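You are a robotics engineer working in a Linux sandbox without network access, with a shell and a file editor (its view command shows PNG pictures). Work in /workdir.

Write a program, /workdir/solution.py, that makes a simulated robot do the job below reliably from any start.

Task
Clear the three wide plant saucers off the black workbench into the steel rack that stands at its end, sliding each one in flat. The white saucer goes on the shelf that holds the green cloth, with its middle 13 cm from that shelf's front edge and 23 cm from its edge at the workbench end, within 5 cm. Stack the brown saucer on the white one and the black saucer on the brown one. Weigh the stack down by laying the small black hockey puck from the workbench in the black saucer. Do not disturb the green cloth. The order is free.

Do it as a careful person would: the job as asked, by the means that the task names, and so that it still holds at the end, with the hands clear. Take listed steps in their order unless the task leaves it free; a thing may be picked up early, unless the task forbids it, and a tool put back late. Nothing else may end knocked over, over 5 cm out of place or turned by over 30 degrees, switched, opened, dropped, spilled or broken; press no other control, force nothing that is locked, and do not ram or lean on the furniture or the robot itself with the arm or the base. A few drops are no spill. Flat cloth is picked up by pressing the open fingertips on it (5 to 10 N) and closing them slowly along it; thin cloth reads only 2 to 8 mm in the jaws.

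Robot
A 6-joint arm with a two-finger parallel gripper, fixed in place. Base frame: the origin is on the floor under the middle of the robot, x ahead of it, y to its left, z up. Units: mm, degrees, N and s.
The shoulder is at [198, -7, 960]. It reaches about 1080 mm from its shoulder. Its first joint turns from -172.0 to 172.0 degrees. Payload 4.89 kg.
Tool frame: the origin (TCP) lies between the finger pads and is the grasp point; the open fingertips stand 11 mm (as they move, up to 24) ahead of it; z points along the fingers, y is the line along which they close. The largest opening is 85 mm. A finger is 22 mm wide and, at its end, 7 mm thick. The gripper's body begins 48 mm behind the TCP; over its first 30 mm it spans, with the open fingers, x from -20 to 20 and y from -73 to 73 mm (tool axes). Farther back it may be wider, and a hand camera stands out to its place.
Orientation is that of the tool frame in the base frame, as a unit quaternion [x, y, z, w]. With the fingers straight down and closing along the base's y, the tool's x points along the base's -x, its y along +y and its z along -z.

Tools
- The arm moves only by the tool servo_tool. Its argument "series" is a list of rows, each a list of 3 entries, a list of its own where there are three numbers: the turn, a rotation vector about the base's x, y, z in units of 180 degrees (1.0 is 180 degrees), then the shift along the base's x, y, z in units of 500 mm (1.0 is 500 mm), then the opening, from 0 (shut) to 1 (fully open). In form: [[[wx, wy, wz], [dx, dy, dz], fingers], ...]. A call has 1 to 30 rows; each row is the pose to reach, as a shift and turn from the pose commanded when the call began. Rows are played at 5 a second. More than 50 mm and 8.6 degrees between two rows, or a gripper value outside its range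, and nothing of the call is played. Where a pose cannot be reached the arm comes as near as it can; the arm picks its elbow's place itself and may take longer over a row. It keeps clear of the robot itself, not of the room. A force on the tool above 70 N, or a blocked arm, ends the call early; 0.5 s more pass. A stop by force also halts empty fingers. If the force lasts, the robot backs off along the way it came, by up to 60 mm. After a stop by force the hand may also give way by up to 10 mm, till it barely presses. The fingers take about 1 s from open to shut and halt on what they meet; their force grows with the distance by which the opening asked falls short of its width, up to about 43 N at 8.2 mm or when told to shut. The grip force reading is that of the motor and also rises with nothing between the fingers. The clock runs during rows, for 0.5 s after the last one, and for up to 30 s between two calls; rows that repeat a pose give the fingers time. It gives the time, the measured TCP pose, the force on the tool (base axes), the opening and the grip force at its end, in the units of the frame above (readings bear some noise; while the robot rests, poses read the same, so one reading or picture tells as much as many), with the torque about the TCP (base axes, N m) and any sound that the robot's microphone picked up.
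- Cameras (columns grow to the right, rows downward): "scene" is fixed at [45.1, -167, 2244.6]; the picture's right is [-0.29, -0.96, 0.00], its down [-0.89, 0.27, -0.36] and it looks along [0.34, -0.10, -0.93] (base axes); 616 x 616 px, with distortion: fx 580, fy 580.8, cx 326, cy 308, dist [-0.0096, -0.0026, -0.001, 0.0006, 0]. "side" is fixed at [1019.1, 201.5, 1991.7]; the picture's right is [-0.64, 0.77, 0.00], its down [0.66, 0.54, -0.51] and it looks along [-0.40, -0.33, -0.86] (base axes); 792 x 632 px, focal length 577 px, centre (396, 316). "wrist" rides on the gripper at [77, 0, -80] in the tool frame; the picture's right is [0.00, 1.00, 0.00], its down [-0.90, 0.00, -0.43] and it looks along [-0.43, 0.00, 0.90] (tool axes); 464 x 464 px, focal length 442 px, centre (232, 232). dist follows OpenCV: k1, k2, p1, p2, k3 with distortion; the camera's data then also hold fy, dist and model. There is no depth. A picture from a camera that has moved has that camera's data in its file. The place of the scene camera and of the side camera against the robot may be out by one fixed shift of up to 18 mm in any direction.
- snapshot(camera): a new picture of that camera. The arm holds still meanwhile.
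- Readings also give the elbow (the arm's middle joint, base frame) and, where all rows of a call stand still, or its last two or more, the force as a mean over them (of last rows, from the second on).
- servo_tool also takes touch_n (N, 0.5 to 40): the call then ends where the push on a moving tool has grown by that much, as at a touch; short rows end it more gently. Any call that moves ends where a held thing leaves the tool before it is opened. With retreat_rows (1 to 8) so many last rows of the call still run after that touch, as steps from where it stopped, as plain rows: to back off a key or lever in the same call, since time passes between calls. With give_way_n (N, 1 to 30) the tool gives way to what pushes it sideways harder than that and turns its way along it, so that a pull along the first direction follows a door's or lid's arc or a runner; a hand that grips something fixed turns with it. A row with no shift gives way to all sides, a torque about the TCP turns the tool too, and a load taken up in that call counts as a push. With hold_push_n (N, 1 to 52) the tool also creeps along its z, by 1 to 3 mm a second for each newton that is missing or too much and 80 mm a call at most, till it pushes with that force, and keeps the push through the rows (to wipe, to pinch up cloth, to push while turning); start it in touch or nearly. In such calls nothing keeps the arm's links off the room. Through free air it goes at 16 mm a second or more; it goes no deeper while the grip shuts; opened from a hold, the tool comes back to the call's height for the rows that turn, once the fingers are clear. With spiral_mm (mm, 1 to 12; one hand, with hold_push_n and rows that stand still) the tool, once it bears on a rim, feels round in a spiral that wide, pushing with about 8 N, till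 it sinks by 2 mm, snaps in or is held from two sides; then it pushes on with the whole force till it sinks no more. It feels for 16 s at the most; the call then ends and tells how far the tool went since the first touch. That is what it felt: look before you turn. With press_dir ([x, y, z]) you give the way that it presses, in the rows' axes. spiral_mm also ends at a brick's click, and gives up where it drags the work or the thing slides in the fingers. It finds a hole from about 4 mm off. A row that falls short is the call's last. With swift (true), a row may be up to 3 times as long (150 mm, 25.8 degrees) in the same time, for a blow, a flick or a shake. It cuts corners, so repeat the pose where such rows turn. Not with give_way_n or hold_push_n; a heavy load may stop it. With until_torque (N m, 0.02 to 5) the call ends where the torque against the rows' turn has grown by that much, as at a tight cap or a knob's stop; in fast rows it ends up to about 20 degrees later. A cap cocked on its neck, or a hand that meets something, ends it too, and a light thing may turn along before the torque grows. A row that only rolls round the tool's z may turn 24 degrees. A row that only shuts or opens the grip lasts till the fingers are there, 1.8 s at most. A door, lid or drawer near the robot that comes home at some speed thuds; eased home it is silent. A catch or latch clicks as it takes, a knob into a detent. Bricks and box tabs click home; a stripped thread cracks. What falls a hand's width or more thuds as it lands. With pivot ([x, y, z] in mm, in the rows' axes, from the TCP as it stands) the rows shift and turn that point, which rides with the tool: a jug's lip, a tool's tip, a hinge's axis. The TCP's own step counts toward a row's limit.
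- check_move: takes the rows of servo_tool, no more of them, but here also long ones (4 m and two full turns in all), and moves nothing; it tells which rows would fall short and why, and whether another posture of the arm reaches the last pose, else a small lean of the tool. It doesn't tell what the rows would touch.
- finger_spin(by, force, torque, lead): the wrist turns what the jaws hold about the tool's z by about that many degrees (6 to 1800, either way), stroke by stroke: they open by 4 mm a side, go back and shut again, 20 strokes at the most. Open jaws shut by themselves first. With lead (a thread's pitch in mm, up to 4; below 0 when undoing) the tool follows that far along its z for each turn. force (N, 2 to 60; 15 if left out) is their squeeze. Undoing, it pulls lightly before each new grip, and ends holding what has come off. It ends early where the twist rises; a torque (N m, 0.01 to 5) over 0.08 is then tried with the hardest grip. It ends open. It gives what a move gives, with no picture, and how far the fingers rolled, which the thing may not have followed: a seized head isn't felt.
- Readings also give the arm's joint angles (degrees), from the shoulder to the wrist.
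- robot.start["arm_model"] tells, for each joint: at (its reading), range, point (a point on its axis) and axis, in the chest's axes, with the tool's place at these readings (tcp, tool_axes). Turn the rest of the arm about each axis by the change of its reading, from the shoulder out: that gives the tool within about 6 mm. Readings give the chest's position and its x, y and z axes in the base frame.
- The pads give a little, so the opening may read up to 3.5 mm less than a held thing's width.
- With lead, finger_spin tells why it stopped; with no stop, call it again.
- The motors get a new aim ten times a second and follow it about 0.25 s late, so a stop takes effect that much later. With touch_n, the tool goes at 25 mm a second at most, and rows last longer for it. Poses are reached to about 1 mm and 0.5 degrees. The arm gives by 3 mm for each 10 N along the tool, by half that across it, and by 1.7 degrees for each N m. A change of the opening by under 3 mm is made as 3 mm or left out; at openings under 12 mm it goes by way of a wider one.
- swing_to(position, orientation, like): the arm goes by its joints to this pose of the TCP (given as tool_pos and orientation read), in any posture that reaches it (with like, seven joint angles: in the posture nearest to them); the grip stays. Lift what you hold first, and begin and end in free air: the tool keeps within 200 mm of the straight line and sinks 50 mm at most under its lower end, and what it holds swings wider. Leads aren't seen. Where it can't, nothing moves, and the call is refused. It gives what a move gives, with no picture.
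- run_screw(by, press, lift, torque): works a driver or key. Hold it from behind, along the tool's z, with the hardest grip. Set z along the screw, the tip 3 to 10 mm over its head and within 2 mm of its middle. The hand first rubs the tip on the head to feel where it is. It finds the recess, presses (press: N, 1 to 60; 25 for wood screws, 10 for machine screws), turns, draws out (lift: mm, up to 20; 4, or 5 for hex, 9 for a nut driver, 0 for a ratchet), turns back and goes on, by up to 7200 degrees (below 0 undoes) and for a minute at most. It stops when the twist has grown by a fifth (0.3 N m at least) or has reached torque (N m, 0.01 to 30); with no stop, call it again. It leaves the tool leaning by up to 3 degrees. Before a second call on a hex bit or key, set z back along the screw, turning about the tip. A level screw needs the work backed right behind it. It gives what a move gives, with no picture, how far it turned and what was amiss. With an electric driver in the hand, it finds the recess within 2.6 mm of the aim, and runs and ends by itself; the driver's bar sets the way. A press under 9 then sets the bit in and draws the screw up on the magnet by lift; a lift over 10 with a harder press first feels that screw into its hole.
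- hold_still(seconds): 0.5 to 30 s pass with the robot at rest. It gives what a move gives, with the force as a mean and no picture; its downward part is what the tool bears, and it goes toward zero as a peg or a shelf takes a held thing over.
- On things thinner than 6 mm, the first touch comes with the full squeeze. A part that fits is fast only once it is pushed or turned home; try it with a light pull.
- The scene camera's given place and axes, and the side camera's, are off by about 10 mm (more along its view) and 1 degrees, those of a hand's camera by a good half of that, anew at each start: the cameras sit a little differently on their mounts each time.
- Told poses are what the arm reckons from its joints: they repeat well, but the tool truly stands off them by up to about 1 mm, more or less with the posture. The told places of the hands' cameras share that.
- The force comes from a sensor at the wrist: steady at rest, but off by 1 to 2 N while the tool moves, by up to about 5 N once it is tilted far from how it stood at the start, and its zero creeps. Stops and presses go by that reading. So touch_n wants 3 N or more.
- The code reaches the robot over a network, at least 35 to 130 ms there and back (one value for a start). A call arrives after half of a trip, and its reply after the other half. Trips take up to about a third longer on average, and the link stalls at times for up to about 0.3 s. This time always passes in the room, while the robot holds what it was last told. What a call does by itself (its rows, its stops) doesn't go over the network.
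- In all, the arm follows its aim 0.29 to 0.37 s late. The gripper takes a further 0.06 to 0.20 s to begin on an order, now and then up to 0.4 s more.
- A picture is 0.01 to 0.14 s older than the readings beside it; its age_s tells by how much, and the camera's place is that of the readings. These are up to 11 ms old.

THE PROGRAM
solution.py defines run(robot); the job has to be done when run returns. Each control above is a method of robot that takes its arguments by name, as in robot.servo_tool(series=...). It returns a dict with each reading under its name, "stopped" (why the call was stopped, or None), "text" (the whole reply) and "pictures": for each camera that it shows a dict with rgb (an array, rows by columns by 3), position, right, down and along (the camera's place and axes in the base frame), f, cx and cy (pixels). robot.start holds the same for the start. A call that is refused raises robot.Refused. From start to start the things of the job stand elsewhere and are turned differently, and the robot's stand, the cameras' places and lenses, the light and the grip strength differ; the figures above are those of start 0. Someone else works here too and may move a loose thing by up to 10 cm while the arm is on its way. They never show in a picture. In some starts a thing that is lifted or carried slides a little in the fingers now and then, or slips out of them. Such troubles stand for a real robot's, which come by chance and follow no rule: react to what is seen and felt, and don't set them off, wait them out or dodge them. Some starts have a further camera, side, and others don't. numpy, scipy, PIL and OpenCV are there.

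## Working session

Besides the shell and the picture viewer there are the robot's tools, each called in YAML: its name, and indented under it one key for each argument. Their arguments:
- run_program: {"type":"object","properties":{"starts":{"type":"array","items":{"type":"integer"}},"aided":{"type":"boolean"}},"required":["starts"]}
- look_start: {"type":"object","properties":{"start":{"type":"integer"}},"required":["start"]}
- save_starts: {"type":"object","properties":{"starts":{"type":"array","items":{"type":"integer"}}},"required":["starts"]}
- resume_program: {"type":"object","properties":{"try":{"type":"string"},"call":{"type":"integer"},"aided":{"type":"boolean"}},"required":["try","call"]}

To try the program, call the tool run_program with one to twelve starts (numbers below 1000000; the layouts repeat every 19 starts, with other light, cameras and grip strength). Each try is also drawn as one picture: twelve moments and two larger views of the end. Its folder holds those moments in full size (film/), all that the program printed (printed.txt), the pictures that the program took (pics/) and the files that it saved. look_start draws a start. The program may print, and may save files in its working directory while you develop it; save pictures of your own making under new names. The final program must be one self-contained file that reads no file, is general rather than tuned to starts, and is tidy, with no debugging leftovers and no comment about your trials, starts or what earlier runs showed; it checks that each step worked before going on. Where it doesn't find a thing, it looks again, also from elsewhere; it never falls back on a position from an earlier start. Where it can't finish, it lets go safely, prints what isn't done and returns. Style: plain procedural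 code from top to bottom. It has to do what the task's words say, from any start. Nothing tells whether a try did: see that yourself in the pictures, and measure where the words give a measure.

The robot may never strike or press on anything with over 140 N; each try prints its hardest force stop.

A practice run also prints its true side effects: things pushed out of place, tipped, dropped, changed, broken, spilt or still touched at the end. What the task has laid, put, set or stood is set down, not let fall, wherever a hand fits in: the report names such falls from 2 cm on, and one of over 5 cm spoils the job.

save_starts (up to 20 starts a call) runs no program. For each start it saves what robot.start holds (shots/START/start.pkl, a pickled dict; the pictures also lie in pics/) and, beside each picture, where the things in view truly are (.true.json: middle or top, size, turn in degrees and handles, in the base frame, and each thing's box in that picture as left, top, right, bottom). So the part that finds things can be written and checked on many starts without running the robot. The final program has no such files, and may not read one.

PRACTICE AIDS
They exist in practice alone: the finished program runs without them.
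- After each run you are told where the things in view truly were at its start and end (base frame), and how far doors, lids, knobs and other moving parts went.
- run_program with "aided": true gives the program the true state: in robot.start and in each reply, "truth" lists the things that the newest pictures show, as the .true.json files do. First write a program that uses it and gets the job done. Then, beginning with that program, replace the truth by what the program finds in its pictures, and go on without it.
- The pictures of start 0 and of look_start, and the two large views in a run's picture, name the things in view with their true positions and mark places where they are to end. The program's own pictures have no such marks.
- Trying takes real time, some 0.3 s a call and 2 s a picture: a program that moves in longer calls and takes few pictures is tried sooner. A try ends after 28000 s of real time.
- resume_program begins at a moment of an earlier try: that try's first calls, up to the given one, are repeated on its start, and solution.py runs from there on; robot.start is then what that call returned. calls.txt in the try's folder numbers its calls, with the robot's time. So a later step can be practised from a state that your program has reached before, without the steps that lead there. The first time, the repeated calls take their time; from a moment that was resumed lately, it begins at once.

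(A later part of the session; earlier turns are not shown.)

run_program:
  starts: [200,201,202,203,204,205,206,207,208,209,210,211]

```text
start 200: the program ran to its end; ended at 411 s after 158 calls; force stops 0; side effects: none; picture: runs/026_start200/film.png
truly, at the start (base frame, mm): plant saucer middle [600.0, -10.0, 891.0], turned 90.0 degrees; car care rack third shelf top [830.0, -510.0, 980.0], turned -90.0 degrees; plant saucer middle [600.0, 275.0, 891.0], turned 90.0 degrees; plant saucer middle [580.0, 560.0, 891.0], turned 90.0 degrees; hockey puck middle [808.0, 223.0, 893.0], turned 114.0 degrees; glass cloth middle [817.0, -648.0, 983.0], its own corners [[910.0, -745.0, 983.0], [916.0, -560.0, 984.0], [730.0, -553.0, 983.0], [724.0, -739.0, 983.0]], 100% lying open; glove dryer switch middle [739.0, -75.0, 916.0], turned to -0.0 degrees (shut 0.0, open 50.0)
truly, at the end (base frame, mm): plant saucer middle [753.0, -398.0, 991.0], turned 102.0 degrees; car care rack third shelf top [830.0, -510.0, 980.0], turned -90.0 degrees; plant saucer middle [752.0, -390.0, 1013.0], turned 78.0 degrees; plant saucer middle [752.0, -388.0, 1035.0], turned 73.0 degrees; hockey puck middle [753.0, -390.0, 1059.0], turned 102.0 degrees; glass cloth middle [817.0, -648.0, 983.0], its own corners [[910.0, -745.0, 983.0], [916.0, -560.0, 984.0], [730.0, -553.0, 983.0], [724.0, -739.0, 983.0]], 100% lying open; car towel middle [819.0, -368.0, 1371.0], its own corners [[986.0, -466.0, 1363.0], [988.0, -460.0, 1369.0], [988.0, -451.0, 1376.0], [971.0, -465.0, 1380.0]], 26% lying open
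truly, parts that move: glove dryer switch turns from 0 (shut) to 50 (open) degrees: -0 at the start, -0 to -0 on the way, -0 at the end; grey wire nuts drawer slides from 0 (shut) to 105 (open) mm: 0 at the start, 0 to 0 on the way, 0 at the end; ground screws drawer slides from 0 (shut) to 105 (open) mm: 0 at the start, 0 to 0 on the way, 0 at the end; orange wire nuts drawer slides from 0 (shut) to 105 (open) mm: 0 at the start, 0 to 0 on the way, 0 at the end; battery nuts drawer slides from 0 (shut) to 105 (open) mm: 0 at the start, 0 to 0 on the way, 0 at the end; twenty amp fuses drawer slides from 0 (shut) to 105 (open) mm: 0 at the start, 0 to 0 on the way, 0 at the end; thirty amp fuses drawer slides from 0 (shut) to 105 (open) mm: -0 at the start, -0 to -0 on the way, -0 at the end; cable clips drawer slides from 0 (shut) to 105 (open) mm: 0 at the start, 0 to 0 on the way, 0 at the end
The saucers are stacked in the rack, with the puck on top.

start 201: the program ran to its end; ended at 434 s after 164 calls; force stops 0; side effects: none; picture: runs/026_start201/film.png
truly, at the start (base frame, mm): plant saucer middle [417.0, -219.0, 891.0], turned 45.0 degrees; car care rack third shelf top [226.0, -735.0, 980.0], turned -135.0 degrees; plant saucer middle [619.0, -18.0, 891.0], turned 45.0 degrees; plant saucer middle [806.0, 198.0, 891.0], turned 45.0 degrees; hockey puck middle [770.0, -322.0, 893.0], turned 151.0 degrees; glass cloth middle [120.0, -824.0, 983.0], its own corners [[117.0, -959.0, 983.0], [252.0, -832.0, 984.0], [125.0, -695.0, 983.0], [-10.0, -822.0, 983.0]], 100% lying open
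truly, at the end (base frame, mm): plant saucer middle [254.0, -594.0, 991.0], turned 17.0 degrees; car care rack third shelf top [226.0, -735.0, 980.0], turned -135.0 degrees; plant saucer middle [245.0, -600.0, 1013.0], turned -8.0 degrees; plant saucer middle [241.0, -601.0, 1035.0], turned -20.0 degrees; hockey puck middle [240.0, -604.0, 1059.0], turned 135.0 degrees; glass cloth middle [120.0, -824.0, 983.0], its own corners [[117.0, -959.0, 983.0], [252.0, -832.0, 984.0], [125.0, -695.0, 983.0], [-10.0, -822.0, 983.0]], 100% lying open; car towel middle [319.0, -628.0, 1371.0], its own corners [[367.0, -815.0, 1363.0], [373.0, -812.0, 1369.0], [380.0, -806.0, 1376.0], [358.0, -803.0, 1380.0]], 26% lying open; glove dryer switch middle [469.0, -363.0, 916.0], turned to -0.0 degrees (shut 0.0, open 50.0)
truly, parts that move: glove dryer switch turns from 0 (shut) to 50 (open) degrees: -0 at the start, -0 to -0 on the way, -0 at the end; reflectors drawer slides from 0 (shut) to 105 (open) mm: 0 at the start, 0 to 0 on the way, 0 at the end; chain links drawer slides from 0 (shut) to 105 (open) mm: 0 at the start, 0 to 0 on the way, 0 at the end; inflator switch turns from 0 (shut) to 50 (open) degrees: -0 at the start, -0 to -0 on the way, -0 at the end; cable ends drawer slides from 0 (shut) to 105 (open) mm: 0 at the start, 0 to 0 on the way, 0 at the end; spoke nuts drawer slides from 0 (shut) to 105 (open) mm: 0 at the start, 0 to 0 on the way, 0 at the end; toggles drawer slides from 0 (shut) to 105 (open) mm: 0 at the start, 0 to 0 on the way, 0 at the end; battery charger switch turns from 0 (shut) to 50 (open) degrees: -0 at the start, -0 to -0 on the way, -0 at the end
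The saucers are stacked in the rack, with the puck on top.

start 202: the program ran to its end; ended at 411 s after 152 calls; force stops 0; side effects: none; picture: runs/026_start202/film.png
truly, at the start (base frame, mm): plant saucer middle [346.0, -431.0, 891.0], turned 45.0 degrees; car care rack third shelf top [156.0, -948.0, 980.0], turned -135.0 degrees; plant saucer middle [548.0, -230.0, 891.0], turned 45.0 degrees; plant saucer middle [735.0, -14.0, 891.0], turned 45.0 degrees; hockey puck middle [716.0, -438.0, 893.0], turned 28.0 degrees; glass cloth middle [49.0, -1036.0, 983.0], its own corners [[46.0, -1171.0, 983.0], [181.0, -1044.0, 984.0], [54.0, -908.0, 983.0], [-81.0, -1034.0, 983.0]], 100% lying open; glove dryer switch middle [399.0, -575.0, 916.0], turned to -0.0 degrees (shut 0.0, open 50.0); glove dryer middle [514.0, -613.0, 917.0], turned -135.0 degrees; reflectors drawer middle [639.0, -662.0, 1240.0], slid to 0.0 (shut 0.0, open 105.0); cable ends drawer middle [695.0, -607.0, 1240.0], slid to 0.0 (shut 0.0, open 105.0); chain links drawer middle [639.0, -662.0, 1294.0], slid to 0.0 (shut 0.0, open 105.0); spoke nuts drawer middle [695.0, -607.0, 1294.0], slid to 0.0 (shut 0.0, open 105.0); toggles drawer middle [639.0, -662.0, 1348.0], slid to 0.0 (shut 0.0, open 105.0); tube patches drawer middle [751.0, -551.0, 1240.0], slid to 0.0 (shut 0.0, open 105.0); coin cells drawer middle [695.0, -607.0, 1348.0], slid to 0.0 (shut 0.0, open 105.0); staples drawer middle [751.0, -551.0, 1294.0], slid to 0.0 (shut 0.0, open 105.0)
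truly, at the end (base frame, mm): plant saucer middle [178.0, -813.0, 991.0], turned 38.0 degrees; car care rack third shelf top [156.0, -948.0, 980.0], turned -135.0 degrees; plant saucer middle [175.0, -811.0, 1013.0], turned 5.0 degrees; plant saucer middle [175.0, -808.0, 1035.0], turned 1.0 degrees; hockey puck middle [176.0, -806.0, 1059.0], turned -8.0 degrees; glass cloth middle [49.0, -1036.0, 983.0], its own corners [[46.0, -1171.0, 983.0], [181.0, -1044.0, 984.0], [54.0, -908.0, 983.0], [-81.0, -1034.0, 983.0]], 100% lying open; car towel middle [248.0, -840.0, 1371.0], its own corners [[297.0, -1027.0, 1363.0], [303.0, -1024.0, 1369.0], [309.0, -1018.0, 1376.0], [287.0, -1015.0, 1380.0]], 26% lying open; glove dryer switch middle [399.0, -575.0, 916.0], turned to -0.0 degrees (shut 0.0, open 50.0)
truly, parts that move: glove dryer switch turns from 0 (shut) to 50 (open) degrees: -0 at the start, -0 to -0 on the way, -0 at the end; reflectors drawer slides from 0 (shut) to 105 (open) mm: 0 at the start, 0 to 0 on the way, 0 at the end; cable ends drawer slides from 0 (shut) to 105 (open) mm: 0 at the start, 0 to 0 on the way, 0 at the end; chain links drawer slides from 0 (shut) to 105 (open) mm: 0 at the start, 0 to 0 on the way, 0 at the end; spoke nuts drawer slides from 0 (shut) to 105 (open) mm: 0 at the start, 0 to 0 on the way, 0 at the end; toggles drawer slides from 0 (shut) to 105 (open) mm: 0 at the start, 0 to 0 on the way, 0 at the end; tube patches drawer slides from 0 (shut) to 105 (open) mm: 0 at the start, 0 to 0 on the way, 0 at the end; coin cells drawer slides from 0 (shut) to 105 (open) mm: 0 at the start, 0 to 0 on the way, 0 at the end
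The saucers are stacked in the rack, with the puck on top.

start 203: the program ran to its end; ended at 419 s after 157 calls; force stops 0; side effects: none; picture: runs/026_start203/film.png
truly, at the start (base frame, mm): plant saucer middle [600.0, -10.0, 891.0], turned 90.0 degrees; car care rack third shelf top [830.0, -510.0, 980.0], turned -90.0 degrees; plant saucer middle [600.0, 275.0, 891.0], turned 90.0 degrees; plant saucer middle [580.0, 560.0, 891.0], turned 90.0 degrees; hockey puck middle [910.0, 157.0, 893.0], turned -153.0 degrees; glass cloth middle [818.0, -647.0, 983.0], its own corners [[911.0, -745.0, 983.0], [916.0, -560.0, 984.0], [730.0, -553.0, 983.0], [725.0, -738.0, 983.0]], 100% lying open; glove dryer switch middle [739.0, -75.0, 916.0], turned to -0.0 degrees (shut 0.0, open 50.0); reflectors drawer middle [970.0, 34.0, 1240.0], slid to 0.0 (shut 0.0, open 105.0); glove dryer middle [847.0, -20.0, 917.0], turned -90.0 degrees; cable ends drawer middle [970.0, 113.0, 1240.0], slid to 0.0 (shut 0.0, open 105.0); chain links drawer middle [970.0, 34.0, 1294.0], slid to 0.0 (shut 0.0, open 105.0); spoke nuts drawer middle [970.0, 113.0, 1294.0], slid to 0.0 (shut 0.0, open 105.0); tube patches drawer middle [970.0, 192.0, 1240.0], slid to 0.0 (shut 0.0, open 105.0); toggles drawer middle [970.0, 34.0, 1348.0], slid to 0.0 (shut 0.0, open 105.0); coin cells drawer middle [970.0, 113.0, 1348.0], slid to 0.0 (shut 0.0, open 105.0); staples drawer middle [970.0, 192.0, 1294.0], slid to 0.0 (shut 0.0, open 105.0)
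truly, at the end (base frame, mm): plant saucer middle [750.0, -399.0, 991.0], turned 102.0 degrees; car care rack third shelf top [830.0, -510.0, 980.0], turned -90.0 degrees; plant saucer middle [748.0, -395.0, 1013.0], turned 75.0 degrees; plant saucer middle [748.0, -388.0, 1035.0], turned 73.0 degrees; hockey puck middle [751.0, -390.0, 1059.0], turned -148.0 degrees; glass cloth middle [818.0, -647.0, 983.0], its own corners [[911.0, -745.0, 983.0], [916.0, -560.0, 984.0], [730.0, -553.0, 983.0], [725.0, -738.0, 983.0]], 100% lying open; car towel middle [819.0, -368.0, 1371.0], its own corners [[986.0, -466.0, 1363.0], [988.0, -460.0, 1369.0], [989.0, -451.0, 1376.0], [971.0, -464.0, 1380.0]], 26% lying open
truly, parts that move: glove dryer switch turns from 0 (shut) to 50 (open) degrees: -0 at the start, -0 to -0 on the way, -0 at the end; reflectors drawer slides from 0 (shut) to 105 (open) mm: 0 at the start, 0 to 0 on the way, 0 at the end; cable ends drawer slides from 0 (shut) to 105 (open) mm: 0 at the start, 0 to 0 on the way, 0 at the end; chain links drawer slides from 0 (shut) to 105 (open) mm: 0 at the start, 0 to 0 on the way, 0 at the end; spoke nuts drawer slides from 0 (shut) to 105 (open) mm: 0 at the start, 0 to 0 on the way, 0 at the end; tube patches drawer slides from 0 (shut) to 105 (open) mm: 0 at the start, 0 to 0 on the way, 0 at the end; toggles drawer slides from 0 (shut) to 105 (open) mm: 0 at the start, 0 to 0 on the way, 0 at the end; coin cells drawer slides from 0 (shut) to 105 (open) mm: 0 at the start, 0 to 0 on the way, 0 at the end
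The saucers are stacked in the rack, with the puck on top.

start 204: the program ran to its end; ended at 418 s after 158 calls; force stops 0; side effects: none; picture: runs/026_start204/film.png
truly, at the start (base frame, mm): plant saucer middle [417.0, -431.0, 891.0], turned 45.0 degrees; car care rack third shelf top [226.0, -948.0, 980.0], turned -135.0 degrees; plant saucer middle [619.0, -230.0, 891.0], turned 45.0 degrees; plant saucer middle [806.0, -14.0, 891.0], turned 45.0 degrees; hockey puck middle [657.0, -483.0, 893.0], turned -120.0 degrees; glass cloth middle [120.0, -1036.0, 983.0], its own corners [[116.0, -1171.0, 983.0], [251.0, -1044.0, 984.0], [125.0, -908.0, 983.0], [-10.0, -1034.0, 983.0]], 100% lying open
truly, at the end (base frame, mm): plant saucer middle [251.0, -814.0, 991.0], turned 38.0 degrees; car care rack third shelf top [226.0, -948.0, 980.0], turned -135.0 degrees; plant saucer middle [250.0, -812.0, 1013.0], turned 6.0 degrees; plant saucer middle [250.0, -810.0, 1035.0], turned 4.0 degrees; hockey puck middle [251.0, -812.0, 1059.0], turned -105.0 degrees; glass cloth middle [120.0, -1036.0, 983.0], its own corners [[116.0, -1171.0, 983.0], [251.0, -1044.0, 984.0], [125.0, -908.0, 983.0], [-10.0, -1034.0, 983.0]], 100% lying open; car towel middle [318.0, -840.0, 1371.0], its own corners [[367.0, -1027.0, 1363.0], [373.0, -1024.0, 1369.0], [379.0, -1018.0, 1376.0], [358.0, -1015.0, 1380.0]], 26% lying open; car sponge middle [106.0, -940.0, 1376.0]
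truly, parts that move: glove dryer switch turns from 0 (shut) to 50 (open) degrees: -0 at the start, -0 to -0 on the way, -0 at the end; inflator switch turns from 0 (shut) to 50 (open) degrees: -0 at the start, -0 to -0 on the way, -0 at the end; battery charger switch turns from 0 (shut) to 50 (open) degrees: -0 at the start, -0 to -0 on the way, -0 at the end; reflectors drawer slides from 0 (shut) to 105 (open) mm: 0 at the start, 0 to 0 on the way, 0 at the end; cable ends drawer slides from 0 (shut) to 105 (open) mm: 0 at the start, 0 to 0 on the way, 0 at the end; chain links drawer slides from 0 (shut) to 105 (open) mm: 0 at the start, 0 to 0 on the way, 0 at the end; spoke nuts drawer slides from 0 (shut) to 105 (open) mm: 0 at the start, 0 to 0 on the way, 0 at the end; toggles drawer slides from 0 (shut) to 105 (open) mm: 0 at the start, 0 to 0 on the way, 0 at the end
The saucers are stacked in the rack, with the puck on top.

start 205: the program ran to its end; ended at 448 s after 168 calls; force stops 0; side effects: none; picture: runs/026_start205/film.png
truly, at the start (base frame, mm): plant saucer middle [417.0, -431.0, 891.0], turned 45.0 degrees; car care rack third shelf top [226.0, -948.0, 980.0], turned -135.0 degrees; plant saucer middle [619.0, -230.0, 891.0], turned 45.0 degrees; plant saucer middle [806.0, -14.0, 891.0], turned 45.0 degrees; hockey puck middle [779.0, -503.0, 893.0], turned -174.0 degrees; glass cloth middle [120.0, -1036.0, 983.0], its own corners [[117.0, -1171.0, 983.0], [252.0, -1044.0, 984.0], [125.0, -908.0, 983.0], [-10.0, -1034.0, 983.0]], 100% lying open; glove dryer switch middle [469.0, -575.0, 916.0], turned to -0.0 degrees (shut 0.0, open 50.0)
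truly, at the end (base frame, mm): plant saucer middle [250.0, -817.0, 991.0], turned 37.0 degrees; car care rack third shelf top [226.0, -948.0, 980.0], turned -135.0 degrees; plant saucer middle [251.0, -816.0, 1013.0], turned 8.0 degrees; plant saucer middle [251.0, -816.0, 1035.0], turned 6.0 degrees; hockey puck middle [252.0, -816.0, 1059.0], turned -179.0 degrees; glass cloth middle [120.0, -1036.0, 983.0], its own corners [[117.0, -1171.0, 983.0], [252.0, -1044.0, 984.0], [125.0, -908.0, 983.0], [-10.0, -1034.0, 983.0]], 100% lying open; car towel middle [319.0, -840.0, 1371.0], its own corners [[367.0, -1027.0, 1363.0], [373.0, -1024.0, 1369.0], [380.0, -1018.0, 1376.0], [358.0, -1015.0, 1380.0]], 26% lying open
truly, parts that move: glove dryer switch turns from 0 (shut) to 50 (open) degrees: -0 at the start, -0 to -0 on the way, -0 at the end; spark plugs drawer slides from 0 (shut) to 105 (open) mm: 0 at the start, 0 to 0 on the way, 0 at the end; yellow terminals drawer slides from 0 (shut) to 105 (open) mm: 0 at the start, 0 to 0 on the way, 0 at the end; ground screws drawer slides from 0 (shut) to 105 (open) mm: 0 at the start, 0 to 0 on the way, 0 at the end; grey wire nuts drawer slides from 0 (shut) to 105 (open) mm: 0 at the start, 0 to 0 on the way, 0 at the end; diodes drawer slides from 0 (shut) to 105 (open) mm: 0 at the start, 0 to 0 on the way, 0 at the end; cable clips drawer slides from 0 (shut) to 105 (open) mm: 0 at the start, 0 to 0 on the way, 0 at the end; fifteen amp fuses drawer slides from 0 (shut) to 105 (open) mm: 0 at the start, 0 to 0 on the way, 0 at the end
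The saucers are stacked in the rack, with the puck on top.

start 206: the program ran to its end; ended at 413 s after 161 calls; force stops 0; side effects: none; picture: runs/026_start206/film.png
truly, at the start (base frame, mm): plant saucer middle [600.0, -60.0, 891.0], turned 90.0 degrees; car care rack third shelf top [830.0, -560.0, 980.0], turned -90.0 degrees; plant saucer middle [600.0, 225.0, 891.0], turned 90.0 degrees; plant saucer middle [580.0, 510.0, 891.0], turned 90.0 degrees; hockey puck middle [877.0, 89.0, 893.0], turned -4.0 degrees; glass cloth middle [817.0, -698.0, 983.0], its own corners [[910.0, -795.0, 983.0], [916.0, -610.0, 984.0], [730.0, -603.0, 983.0], [724.0, -789.0, 983.0]], 100% lying open
truly, at the end (base frame, mm): plant saucer middle [748.0, -451.0, 991.0], turned 105.0 degrees; car care rack third shelf top [830.0, -560.0, 980.0], turned -90.0 degrees; plant saucer middle [746.0, -454.0, 1013.0], turned 75.0 degrees; plant saucer middle [744.0, -451.0, 1035.0], turned 74.0 degrees; hockey puck middle [747.0, -453.0, 1059.0], turned 4.0 degrees; glass cloth middle [817.0, -698.0, 983.0], its own corners [[910.0, -795.0, 983.0], [916.0, -610.0, 984.0], [730.0, -603.0, 983.0], [724.0, -789.0, 983.0]], 100% lying open; car towel middle [819.0, -418.0, 1371.0], its own corners [[986.0, -516.0, 1363.0], [988.0, -510.0, 1369.0], [988.0, -501.0, 1376.0], [971.0, -515.0, 1380.0]], 26% lying open; car sponge middle [740.0, -640.0, 1376.0]; car sponge middle [840.0, -640.0, 1376.0]
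truly, parts that move: diodes drawer slides from 0 (shut) to 105 (open) mm: 0 at the start, 0 to 0 on the way, 0 at the end; relays drawer slides from 0 (shut) to 105 (open) mm: 0 at the start, 0 to 0 on the way, 0 at the end; test clips drawer slides from 0 (shut) to 105 (open) mm: 0 at the start, 0 to 0 on the way, 0 at the end; spark plugs drawer slides from 0 (shut) to 105 (open) mm: 0 at the start, 0 to 0 on the way, 0 at the end; trailer pins drawer slides from 0 (shut) to 105 (open) mm: 0 at the start, 0 to 0 on the way, 0 at the end; spent cells drawer slides from 0 (shut) to 105 (open) mm: 0 at the start, 0 to 0 on the way, 0 at the end; cable clips drawer slides from 0 (shut) to 105 (open) mm: 0 at the start, 0 to 0 on the way, 0 at the end; yellow terminals drawer slides from 0 (shut) to 105 (open) mm: 0 at the start, 0 to 0 on the way, 0 at the end
The saucers are stacked in the rack, with the puck on top.

start 207: the program ran to its end; ended at 413 s after 158 calls; force stops 0; side effects: none; picture: runs/026_start207/film.png
truly, at the start (base frame, mm): plant saucer middle [431.0, 417.0, 891.0], turned 135.0 degrees; car care rack third shelf top [948.0, 226.0, 980.0], turned -45.0 degrees; plant saucer middle [230.0, 619.0, 891.0], turned 135.0 degrees; plant saucer middle [14.0, 806.0, 891.0], turned 135.0 degrees; hockey puck middle [528.0, 808.0, 893.0], turned -164.0 degrees; glass cloth middle [1036.0, 120.0, 983.0], its own corners [[1171.0, 117.0, 983.0], [1044.0, 252.0, 984.0], [908.0, 125.0, 983.0], [1034.0, -10.0, 983.0]], 100% lying open; glove dryer switch middle [575.0, 469.0, 916.0], turned to -0.0 degrees (shut 0.0, open 50.0); glove dryer middle [613.0, 585.0, 917.0], turned -45.0 degrees; reflectors drawer middle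 [662.0, 710.0, 1240.0], slid to 0.0 (shut 0.0, open 105.0); cable ends drawer middle [607.0, 766.0, 1240.0], slid to 0.0 (shut 0.0, open 105.0); chain links drawer middle [662.0, 710.0, 1294.0], slid to 0.0 (shut 0.0, open 105.0)
truly, at the end (base frame, mm): plant saucer middle [811.0, 247.0, 991.0], turned 144.0 degrees; car care rack third shelf top [948.0, 226.0, 980.0], turned -45.0 degrees; plant saucer middle [802.0, 239.0, 1013.0], turned 121.0 degrees; plant saucer middle [796.0, 240.0, 1035.0], turned 117.0 degrees; hockey puck middle [796.0, 241.0, 1059.0], turned 177.0 degrees; glass cloth middle [1036.0, 120.0, 983.0], its own corners [[1171.0, 117.0, 983.0], [1044.0, 252.0, 984.0], [908.0, 125.0, 983.0], [1034.0, -10.0, 983.0]], 100% lying open; car towel middle [840.0, 319.0, 1371.0], its own corners [[1027.0, 367.0, 1363.0], [1024.0, 373.0, 1369.0], [1018.0, 380.0, 1376.0], [1015.0, 358.0, 1380.0]], 26% lying open; car sponge middle [940.0, 106.0, 1376.0]
truly, parts that move: glove dryer switch turns from 0 (shut) to 50 (open) degrees: -0 at the start, -0 to -0 on the way, -0 at the end; reflectors drawer slides from 0 (shut) to 105 (open) mm: 0 at the start, 0 to 0 on the way, 0 at the end; cable ends drawer slides from 0 (shut) to 105 (open) mm: 0 at the start, 0 to 0 on the way, 0 at the end; chain links drawer slides from 0 (shut) to 105 (open) mm: 0 at the start, 0 to 0 on the way, 0 at the end; inflator switch turns from 0 (shut) to 50 (open) degrees: -0 at the start, -0 to -0 on the way, -0 at the end; battery charger switch turns from 0 (shut) to 50 (open) degrees: -0 at the start, -0 to -0 on the way, -0 at the end; spoke nuts drawer slides from 0 (shut) to 105 (open) mm: 0 at the start, 0 to 0 on the way, 0 at the end; toggles drawer slides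 from 0 (shut) to 105 (open) mm: 0 at the start, 0 to 0 on the way, 0 at the end
The saucers are stacked in the rack, with the puck on top.

start 208: the program ran to its end; ended at 385 s after 152 calls; force stops 0; side effects: none; picture: runs/026_start208/film.png
truly, at the start (base frame, mm): plant saucer middle [600.0, -10.0, 891.0], turned 90.0 degrees; car care rack third shelf top [830.0, -510.0, 980.0], turned -90.0 degrees; plant saucer middle [600.0, 275.0, 891.0], turned 90.0 degrees; plant saucer middle [580.0, 560.0, 891.0], turned 90.0 degrees; hockey puck middle [905.0, 232.0, 893.0], turned -66.0 degrees; glass cloth middle [818.0, -647.0, 983.0], its own corners [[911.0, -745.0, 983.0], [916.0, -560.0, 984.0], [730.0, -553.0, 983.0], [725.0, -738.0, 983.0]], 100% lying open; car towel middle [819.0, -368.0, 1371.0], its own corners [[986.0, -466.0, 1363.0], [988.0, -460.0, 1369.0], [989.0, -451.0, 1376.0], [971.0, -464.0, 1380.0]], 26% lying open; glove dryer switch middle [739.0, -75.0, 916.0], turned to -0.0 degrees (shut 0.0, open 50.0)
truly, at the end (base frame, mm): plant saucer middle [751.0, -402.0, 991.0], turned 102.0 degrees; car care rack third shelf top [830.0, -510.0, 980.0], turned -90.0 degrees; plant saucer middle [739.0, -402.0, 1013.0], turned 75.0 degrees; plant saucer middle [738.0, -402.0, 1035.0], turned 74.0 degrees; hockey puck middle [738.0, -402.0, 1059.0], turned -84.0 degrees; glass cloth middle [818.0, -647.0, 983.0], its own corners [[911.0, -745.0, 983.0], [916.0, -560.0, 984.0], [730.0, -553.0, 983.0], [725.0, -738.0, 983.0]], 100% lying open; car towel middle [819.0, -368.0, 1371.0], its own corners [[986.0, -466.0, 1363.0], [988.0, -460.0, 1369.0], [989.0, -451.0, 1376.0], [971.0, -464.0, 1380.0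]], 26% lying open
truly, parts that move: glove dryer switch turns from 0 (shut) to 50 (open) degrees: -0 at the start, -0 to -0 on the way, -0 at the end; inflator switch turns from 0 (shut) to 50 (open) degrees: -0 at the start, -0 to -0 on the way, -0 at the end; battery charger switch turns from 0 (shut) to 50 (open) degrees: -0 at the start, -0 to -0 on the way, -0 at the end; reflectors drawer slides from 0 (shut) to 105 (open) mm: 0 at the start, 0 to 0 on the way, 0 at the end; cable ends drawer slides from 0 (shut) to 105 (open) mm: 0 at the start, 0 to 0 on the way, 0 at the end; chain links drawer slides from 0 (shut) to 105 (open) mm: 0 at the start, 0 to 0 on the way, 0 at the end; spoke nuts drawer slides from 0 (shut) to 105 (open) mm: 0 at the start, 0 to 0 on the way, 0 at the end; toggles drawer slides from 0 (shut) to 105 (open) mm: 0 at the start, 0 to 0 on the way, 0 at the end
The saucers are stacked in the rack, with the puck on top.

start 209: the program ran to its end; ended at 403 s after 149 calls; force stops 0; side effects: none; picture: runs/026_start209/film.png
truly, at the start (base frame, mm): plant saucer middle [417.0, -361.0, 891.0], turned 45.0 degrees; car care rack third shelf top [226.0, -877.0, 980.0], turned -135.0 degrees; plant saucer middle [619.0, -159.0, 891.0], turned 45.0 degrees; plant saucer middle [806.0, 56.0, 891.0], turned 45.0 degrees; hockey puck middle [719.0, -438.0, 893.0], turned -155.0 degrees; glass cloth middle [120.0, -965.0, 983.0], its own corners [[116.0, -1100.0, 983.0], [251.0, -973.0, 984.0], [125.0, -837.0, 983.0], [-10.0, -964.0, 983.0]], 100% lying open; glove dryer switch middle [469.0, -505.0, 916.0], turned to -0.0 degrees (shut 0.0, open 50.0); reflectors drawer middle [710.0, -592.0,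 1240.0], slid to 0.0 (shut 0.0, open 105.0); glove dryer middle [585.0, -542.0, 917.0], turned -135.0 degrees; chain links drawer middle [710.0, -592.0, 1294.0], slid to 0.0 (shut 0.0, open 105.0); toggles drawer middle [710.0, -592.0, 1348.0], slid to 0.0 (shut 0.0, open 105.0); cable ends drawer middle [766.0, -536.0, 1240.0], slid to 0.0 (shut 0.0, open 105.0); spoke nuts drawer middle [766.0, -536.0, 1294.0], slid to 0.0 (shut 0.0, open 105.0); car towel middle [318.0, -769.0, 1371.0], its own corners [[367.0, -956.0, 1363.0], [373.0, -953.0, 1369.0], [379.0, -947.0, 1376.0], [358.0, -945.0, 1380.0]], 26% lying open; valve caps drawer middle [710.0, -592.0, 1402.0], slid to 0.0 (shut 0.0, open 105.0); coin cells drawer middle [766.0, -536.0, 1348.0], slid to 0.0 (shut 0.0, open 105.0)
truly, at the end (base frame, mm): plant saucer middle [244.0, -745.0, 991.0], turned 27.0 degrees; car care rack third shelf top [226.0, -877.0, 980.0], turned -135.0 degrees; plant saucer middle [241.0, -742.0, 1013.0], turned 5.0 degrees; plant saucer middle [238.0, -740.0, 1035.0], turned -3.0 degrees; hockey puck middle [239.0, -740.0, 1059.0], turned -156.0 degrees; glass cloth middle [120.0, -965.0, 983.0], its own corners [[116.0, -1100.0, 983.0], [251.0, -973.0, 984.0], [125.0, -837.0, 983.0], [-10.0, -964.0, 983.0]], 100% lying open; car towel middle [318.0, -769.0, 1371.0], its own corners [[367.0, -956.0, 1363.0], [373.0, -953.0, 1369.0], [379.0, -947.0, 1376.0], [358.0, -945.0, 1380.0]], 26% lying open; glove dryer switch middle [469.0, -505.0, 916.0], turned to -0.0 degrees (shut 0.0, open 50.0)
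truly, parts that move: glove dryer switch turns from 0 (shut) to 50 (open) degrees: -0 at the start, -0 to -0 on the way, -0 at the end; reflectors drawer slides from 0 (shut) to 105 (open) mm: 0 at the start, 0 to 0 on the way, 0 at the end; chain links drawer slides from 0 (shut) to 105 (open) mm: 0 at the start, 0 to 0 on the way, 0 at the end; toggles drawer slides from 0 (shut) to 105 (open) mm: 0 at the start, 0 to 0 on the way, 0 at the end; cable ends drawer slides from 0 (shut) to 105 (open) mm: 0 at the start, 0 to 0 on the way, 0 at the end; spoke nuts drawer slides from 0 (shut) to 105 (open) mm: 0 at the start, 0 to 0 on the way, 0 at the end; valve caps drawer slides from 0 (shut) to 105 (open) mm: 0 at the start, 0 to 0 on the way, 0 at the end; coin cells drawer slides from 0 (shut) to 105 (open) mm: 0 at the start, 0 to 0 on the way, 0 at the end
The saucers are stacked in the rack, with the puck on top.

start 210: the program ran to its end; ended at 385 s after 146 calls; force stops 0; side effects: none; picture: runs/026_start210/film.png
truly, at the start (base frame, mm): plant saucer middle [431.0, 417.0, 891.0], turned 135.0 degrees; car care rack third shelf top [948.0, 226.0, 980.0], turned -45.0 degrees; plant saucer middle [230.0, 619.0, 891.0], turned 135.0 degrees; plant saucer middle [14.0, 806.0, 891.0], turned 135.0 degrees; hockey puck middle [490.0, 769.0, 893.0], turned -16.0 degrees; glass cloth middle [1036.0, 120.0, 983.0], its own corners [[1171.0, 117.0, 983.0], [1044.0, 252.0, 984.0], [908.0, 125.0, 983.0], [1034.0, -10.0, 983.0]], 100% lying open; car towel middle [840.0, 319.0, 1371.0], its own corners [[1027.0, 367.0, 1363.0], [1024.0, 373.0, 1369.0], [1018.0, 380.0, 1376.0], [1015.0, 358.0, 1380.0]], 26% lying open; glove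 dryer switch middle [575.0, 469.0, 916.0], turned to -0.0 degrees (shut 0.0, open 50.0)
truly, at the end (base frame, mm): plant saucer middle [812.0, 250.0, 991.0], turned 147.0 degrees; car care rack third shelf top [948.0, 226.0, 980.0], turned -45.0 degrees; plant saucer middle [812.0, 251.0, 1013.0], turned 120.0 degrees; plant saucer middle [800.0, 247.0, 1035.0], turned 120.0 degrees; hockey puck middle [800.0, 247.0, 1059.0], turned -34.0 degrees; glass cloth middle [1036.0, 120.0, 983.0], its own corners [[1171.0, 117.0, 983.0], [1044.0, 252.0, 984.0], [908.0, 125.0, 983.0], [1034.0, -10.0, 983.0]], 100% lying open; car towel middle [840.0, 319.0, 1371.0], its own corners [[1027.0, 367.0, 1363.0], [1024.0, 373.0, 1369.0], [1018.0, 380.0, 1376.0], [1015.0, 358.0, 1380.0]], 26% lying open; car sponge middle [940.0, 106.0, 1376.0]
truly, parts that move: glove dryer switch turns from 0 (shut) to 50 (open) degrees: -0 at the start, -0 to -0 on the way, -0 at the end; inflator switch turns from 0 (shut) to 50 (open) degrees: -0 at the start, -0 to -0 on the way, -0 at the end; battery charger switch turns from 0 (shut) to 50 (open) degrees: -0 at the start, -0 to -0 on the way, -0 at the end; reflectors drawer slides from 0 (shut) to 105 (open) mm: 0 at the start, 0 to 0 on the way, 0 at the end; cable ends drawer slides from 0 (shut) to 105 (open) mm: 0 at the start, 0 to 0 on the way, 0 at the end; chain links drawer slides from 0 (shut) to 105 (open) mm: 0 at the start, 0 to 0 on the way, 0 at the end; spoke nuts drawer slides from 0 (shut) to 105 (open) mm: 0 at the start, 0 to 0 on the way, 0 at the end; toggles drawer slides from 0 (shut) to 105 (open) mm: 0 at the start, 0 to 0 on the way, 0 at the end
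The saucers are stacked in the rack, with the puck on top.

start 211: the program ran to its end; ended at 394 s after 147 calls; force stops 0; side effects: none; picture: runs/026_start211/film.png
truly, at the start (base frame, mm): plant saucer middle [417.0, -431.0, 891.0], turned 45.0 degrees; car care rack third shelf top [226.0, -948.0, 980.0], turned -135.0 degrees; plant saucer middle [619.0, -230.0, 891.0], turned 45.0 degrees; plant saucer middle [806.0, -14.0, 891.0], turned 45.0 degrees; hockey puck middle [700.0, -495.0, 893.0], turned -5.0 degrees; glass cloth middle [120.0, -1036.0, 983.0], its own corners [[116.0, -1171.0, 983.0], [251.0, -1044.0, 984.0], [125.0, -908.0, 983.0], [-10.0, -1034.0, 983.0]], 100% lying open; glove dryer switch middle [469.0, -576.0, 916.0], turned to -0.0 degrees (shut 0.0, open 50.0)
truly, at the end (base frame, mm): plant saucer middle [248.0, -816.0, 991.0], turned 37.0 degrees; car care rack third shelf top [226.0, -948.0, 980.0], turned -135.0 degrees; plant saucer middle [248.0, -817.0, 1013.0], turned 4.0 degrees; plant saucer middle [247.0, -816.0, 1035.0], turned 2.0 degrees; hockey puck middle [250.0, -818.0, 1059.0], turned 5.0 degrees; glass cloth middle [120.0, -1036.0, 983.0], its own corners [[116.0, -1171.0, 983.0], [251.0, -1044.0, 984.0], [125.0, -908.0, 983.0], [-10.0, -1034.0, 983.0]], 100% lying open; car towel middle [318.0, -840.0, 1371.0], its own corners [[367.0, -1027.0, 1363.0], [373.0, -1024.0, 1369.0], [379.0, -1018.0, 1376.0], [358.0, -1015.0, 1380.0]], 26% lying open
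truly, parts that move: glove dryer switch turns from 0 (shut) to 50 (open) degrees: -0 at the start, -0 to -0 on the way, -0 at the end; inflator switch turns from 0 (shut) to 50 (open) degrees: -0 at the start, -0 to -0 on the way, -0 at the end; battery charger switch turns from 0 (shut) to 50 (open) degrees: -0 at the start, -0 to -0 on the way, -0 at the end; reflectors drawer slides from 0 (shut) to 105 (open) mm: 0 at the start, 0 to 0 on the way, 0 at the end; cable ends drawer slides from 0 (shut) to 105 (open) mm: 0 at the start, 0 to 0 on the way, 0 at the end; chain links drawer slides from 0 (shut) to 105 (open) mm: 0 at the start, 0 to 0 on the way, 0 at the end; spoke nuts drawer slides from 0 (shut) to 105 (open) mm: 0 at the start, 0 to 0 on the way, 0 at the end; toggles drawer slides from 0 (shut) to 105 (open) mm: 0 at the start, 0 to 0 on the way, 0 at the end
The saucers are stacked in the rack, with the puck on top.
```

```bash
cd /workdir && cmp solution.py runs/026_start211/solution.py && echo "solution.py is the tried file" && cp solution.py final_keep.py && cat > chk.py <<'EOF'
import numpy as np
# start: shelf x,y,yaw; white; brown; black; puck  (from the run's "truly, at the end")
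R={200:((830,-510,-90),(753,-398),(752,-390),(752,-388),(753,-390)),
201:((226,-735,-135),(254,-594),(245,-600),(241,-601),(240,-604)),
202:((156,-948,-135),(178,-813),(175,-811),(175,-808),(176,-806)),
203:((830,-510,-90),(750,-399),(748,-395),(748,-388),(751,-390)),
204:((226,-948,-135),(251,-814),(250,-812),(250,-810),(251,-812)),
205:((226,-948,-135),(250,-817),(251,-816),(251,-816),(252,-816)),
206:((830,-560,-90),(748,-451),(746,-454),(744,-451),(747,-453)),
207:((948,226,-45),(811,247),(802,239),(796,240),(796,241)),
208:((830,-510,-90),(751,-402),(739,-402),(738,-402),(738,-402)),
209:((226,-877,-135),(244,-745),(241,-742),(238,-740),(239,-740)),
210:((948,226,-45),(812,250),(812,251),(800,247),(800,247)),
211:((226,-948,-135),(248,-816),(248,-817),(247,-816),(250,-818))}
for s,((x,y,a),*p) in R.items():
    a=np.radians(a); M=np.array([[np.cos(a),-np.sin(a)],[np.sin(a),np.cos(a)]]); p=np.array(p,float)
    w=(p[0]-[x,y])@M+[340,210]
    print(s,'white from end/front',w.round(),'miss %.0f'%np.linalg.norm(w-[230,130]),'steps',np.linalg.norm(np.diff(p,axis=0),axis=1).round())
EOF
python3 chk.py; head -c 600 runs/026_start205/calls.txt; echo; cat runs/026_start2*/printed.txt | sort | uniq -c; grep -nE "trace\(|pickle|open\(|truth|dbg|\"tag\"" solution.py
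```

```text
solution.py is the tried file
200 white from end/front [228. 133.] miss 4 steps [8. 2. 2.]
201 white from end/front [220. 130.] miss 10 steps [11.  4.  3.]
202 white from end/front [229. 130.] miss 1 steps [4. 3. 2.]
203 white from end/front [229. 130.] miss 1 steps [4. 7. 4.]
204 white from end/front [228. 133.] miss 4 steps [2. 2. 2.]
205 white from end/front [230. 134.] miss 4 steps [1. 0. 1.]
206 white from end/front [231. 128.] miss 2 steps [4. 4. 4.]
207 white from end/front [228. 128.] miss 3 steps [12.  6.  1.]
208 white from end/front [232. 131.] miss 2 steps [12.  1.  0.]
209 white from end/front [234. 129.] miss 4 steps [4. 4. 1.]
210 white from end/front [227. 131.] miss 3 steps [ 1. 13.  0.]
211 white from end/front [231. 132.] miss 2 steps [1. 1. 4.]
1 6.3 s servo_tool
2 7.8 s swing_to
3 13.3 s servo_tool
4 13.4 s snapshot
5 15.6 s servo_tool
6 15.6 s snapshot
7 19.4 s servo_tool
8 19.5 s snapshot
9 24.0 s servo_tool
10 28.2 s servo_tool
11 28.2 s snapshot
12 32.6 s servo_tool
13 32.6 s snapshot
14 38.3 s servo_tool
15 38.4 s snapshot
16 41.9 s servo_tool
17 45.1 s servo_tool
18 47.1 s servo_tool
19 49.2 s servo_tool
20 50.8 s servo_tool
21 53.9 s servo_tool
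22 55.1 s servo_tool
23 58.3 s servo_tool
24 61.4 s servo_tool
25 61.5 s snapshot
26 64.5 s servo_tool
27 69.5 s servo_tool
28 73.5 s servo_tool
29 75.6 s servo_tool
30 78.8 s servo_to
     12 The saucers are stacked in the rack, with the puck on top.
```

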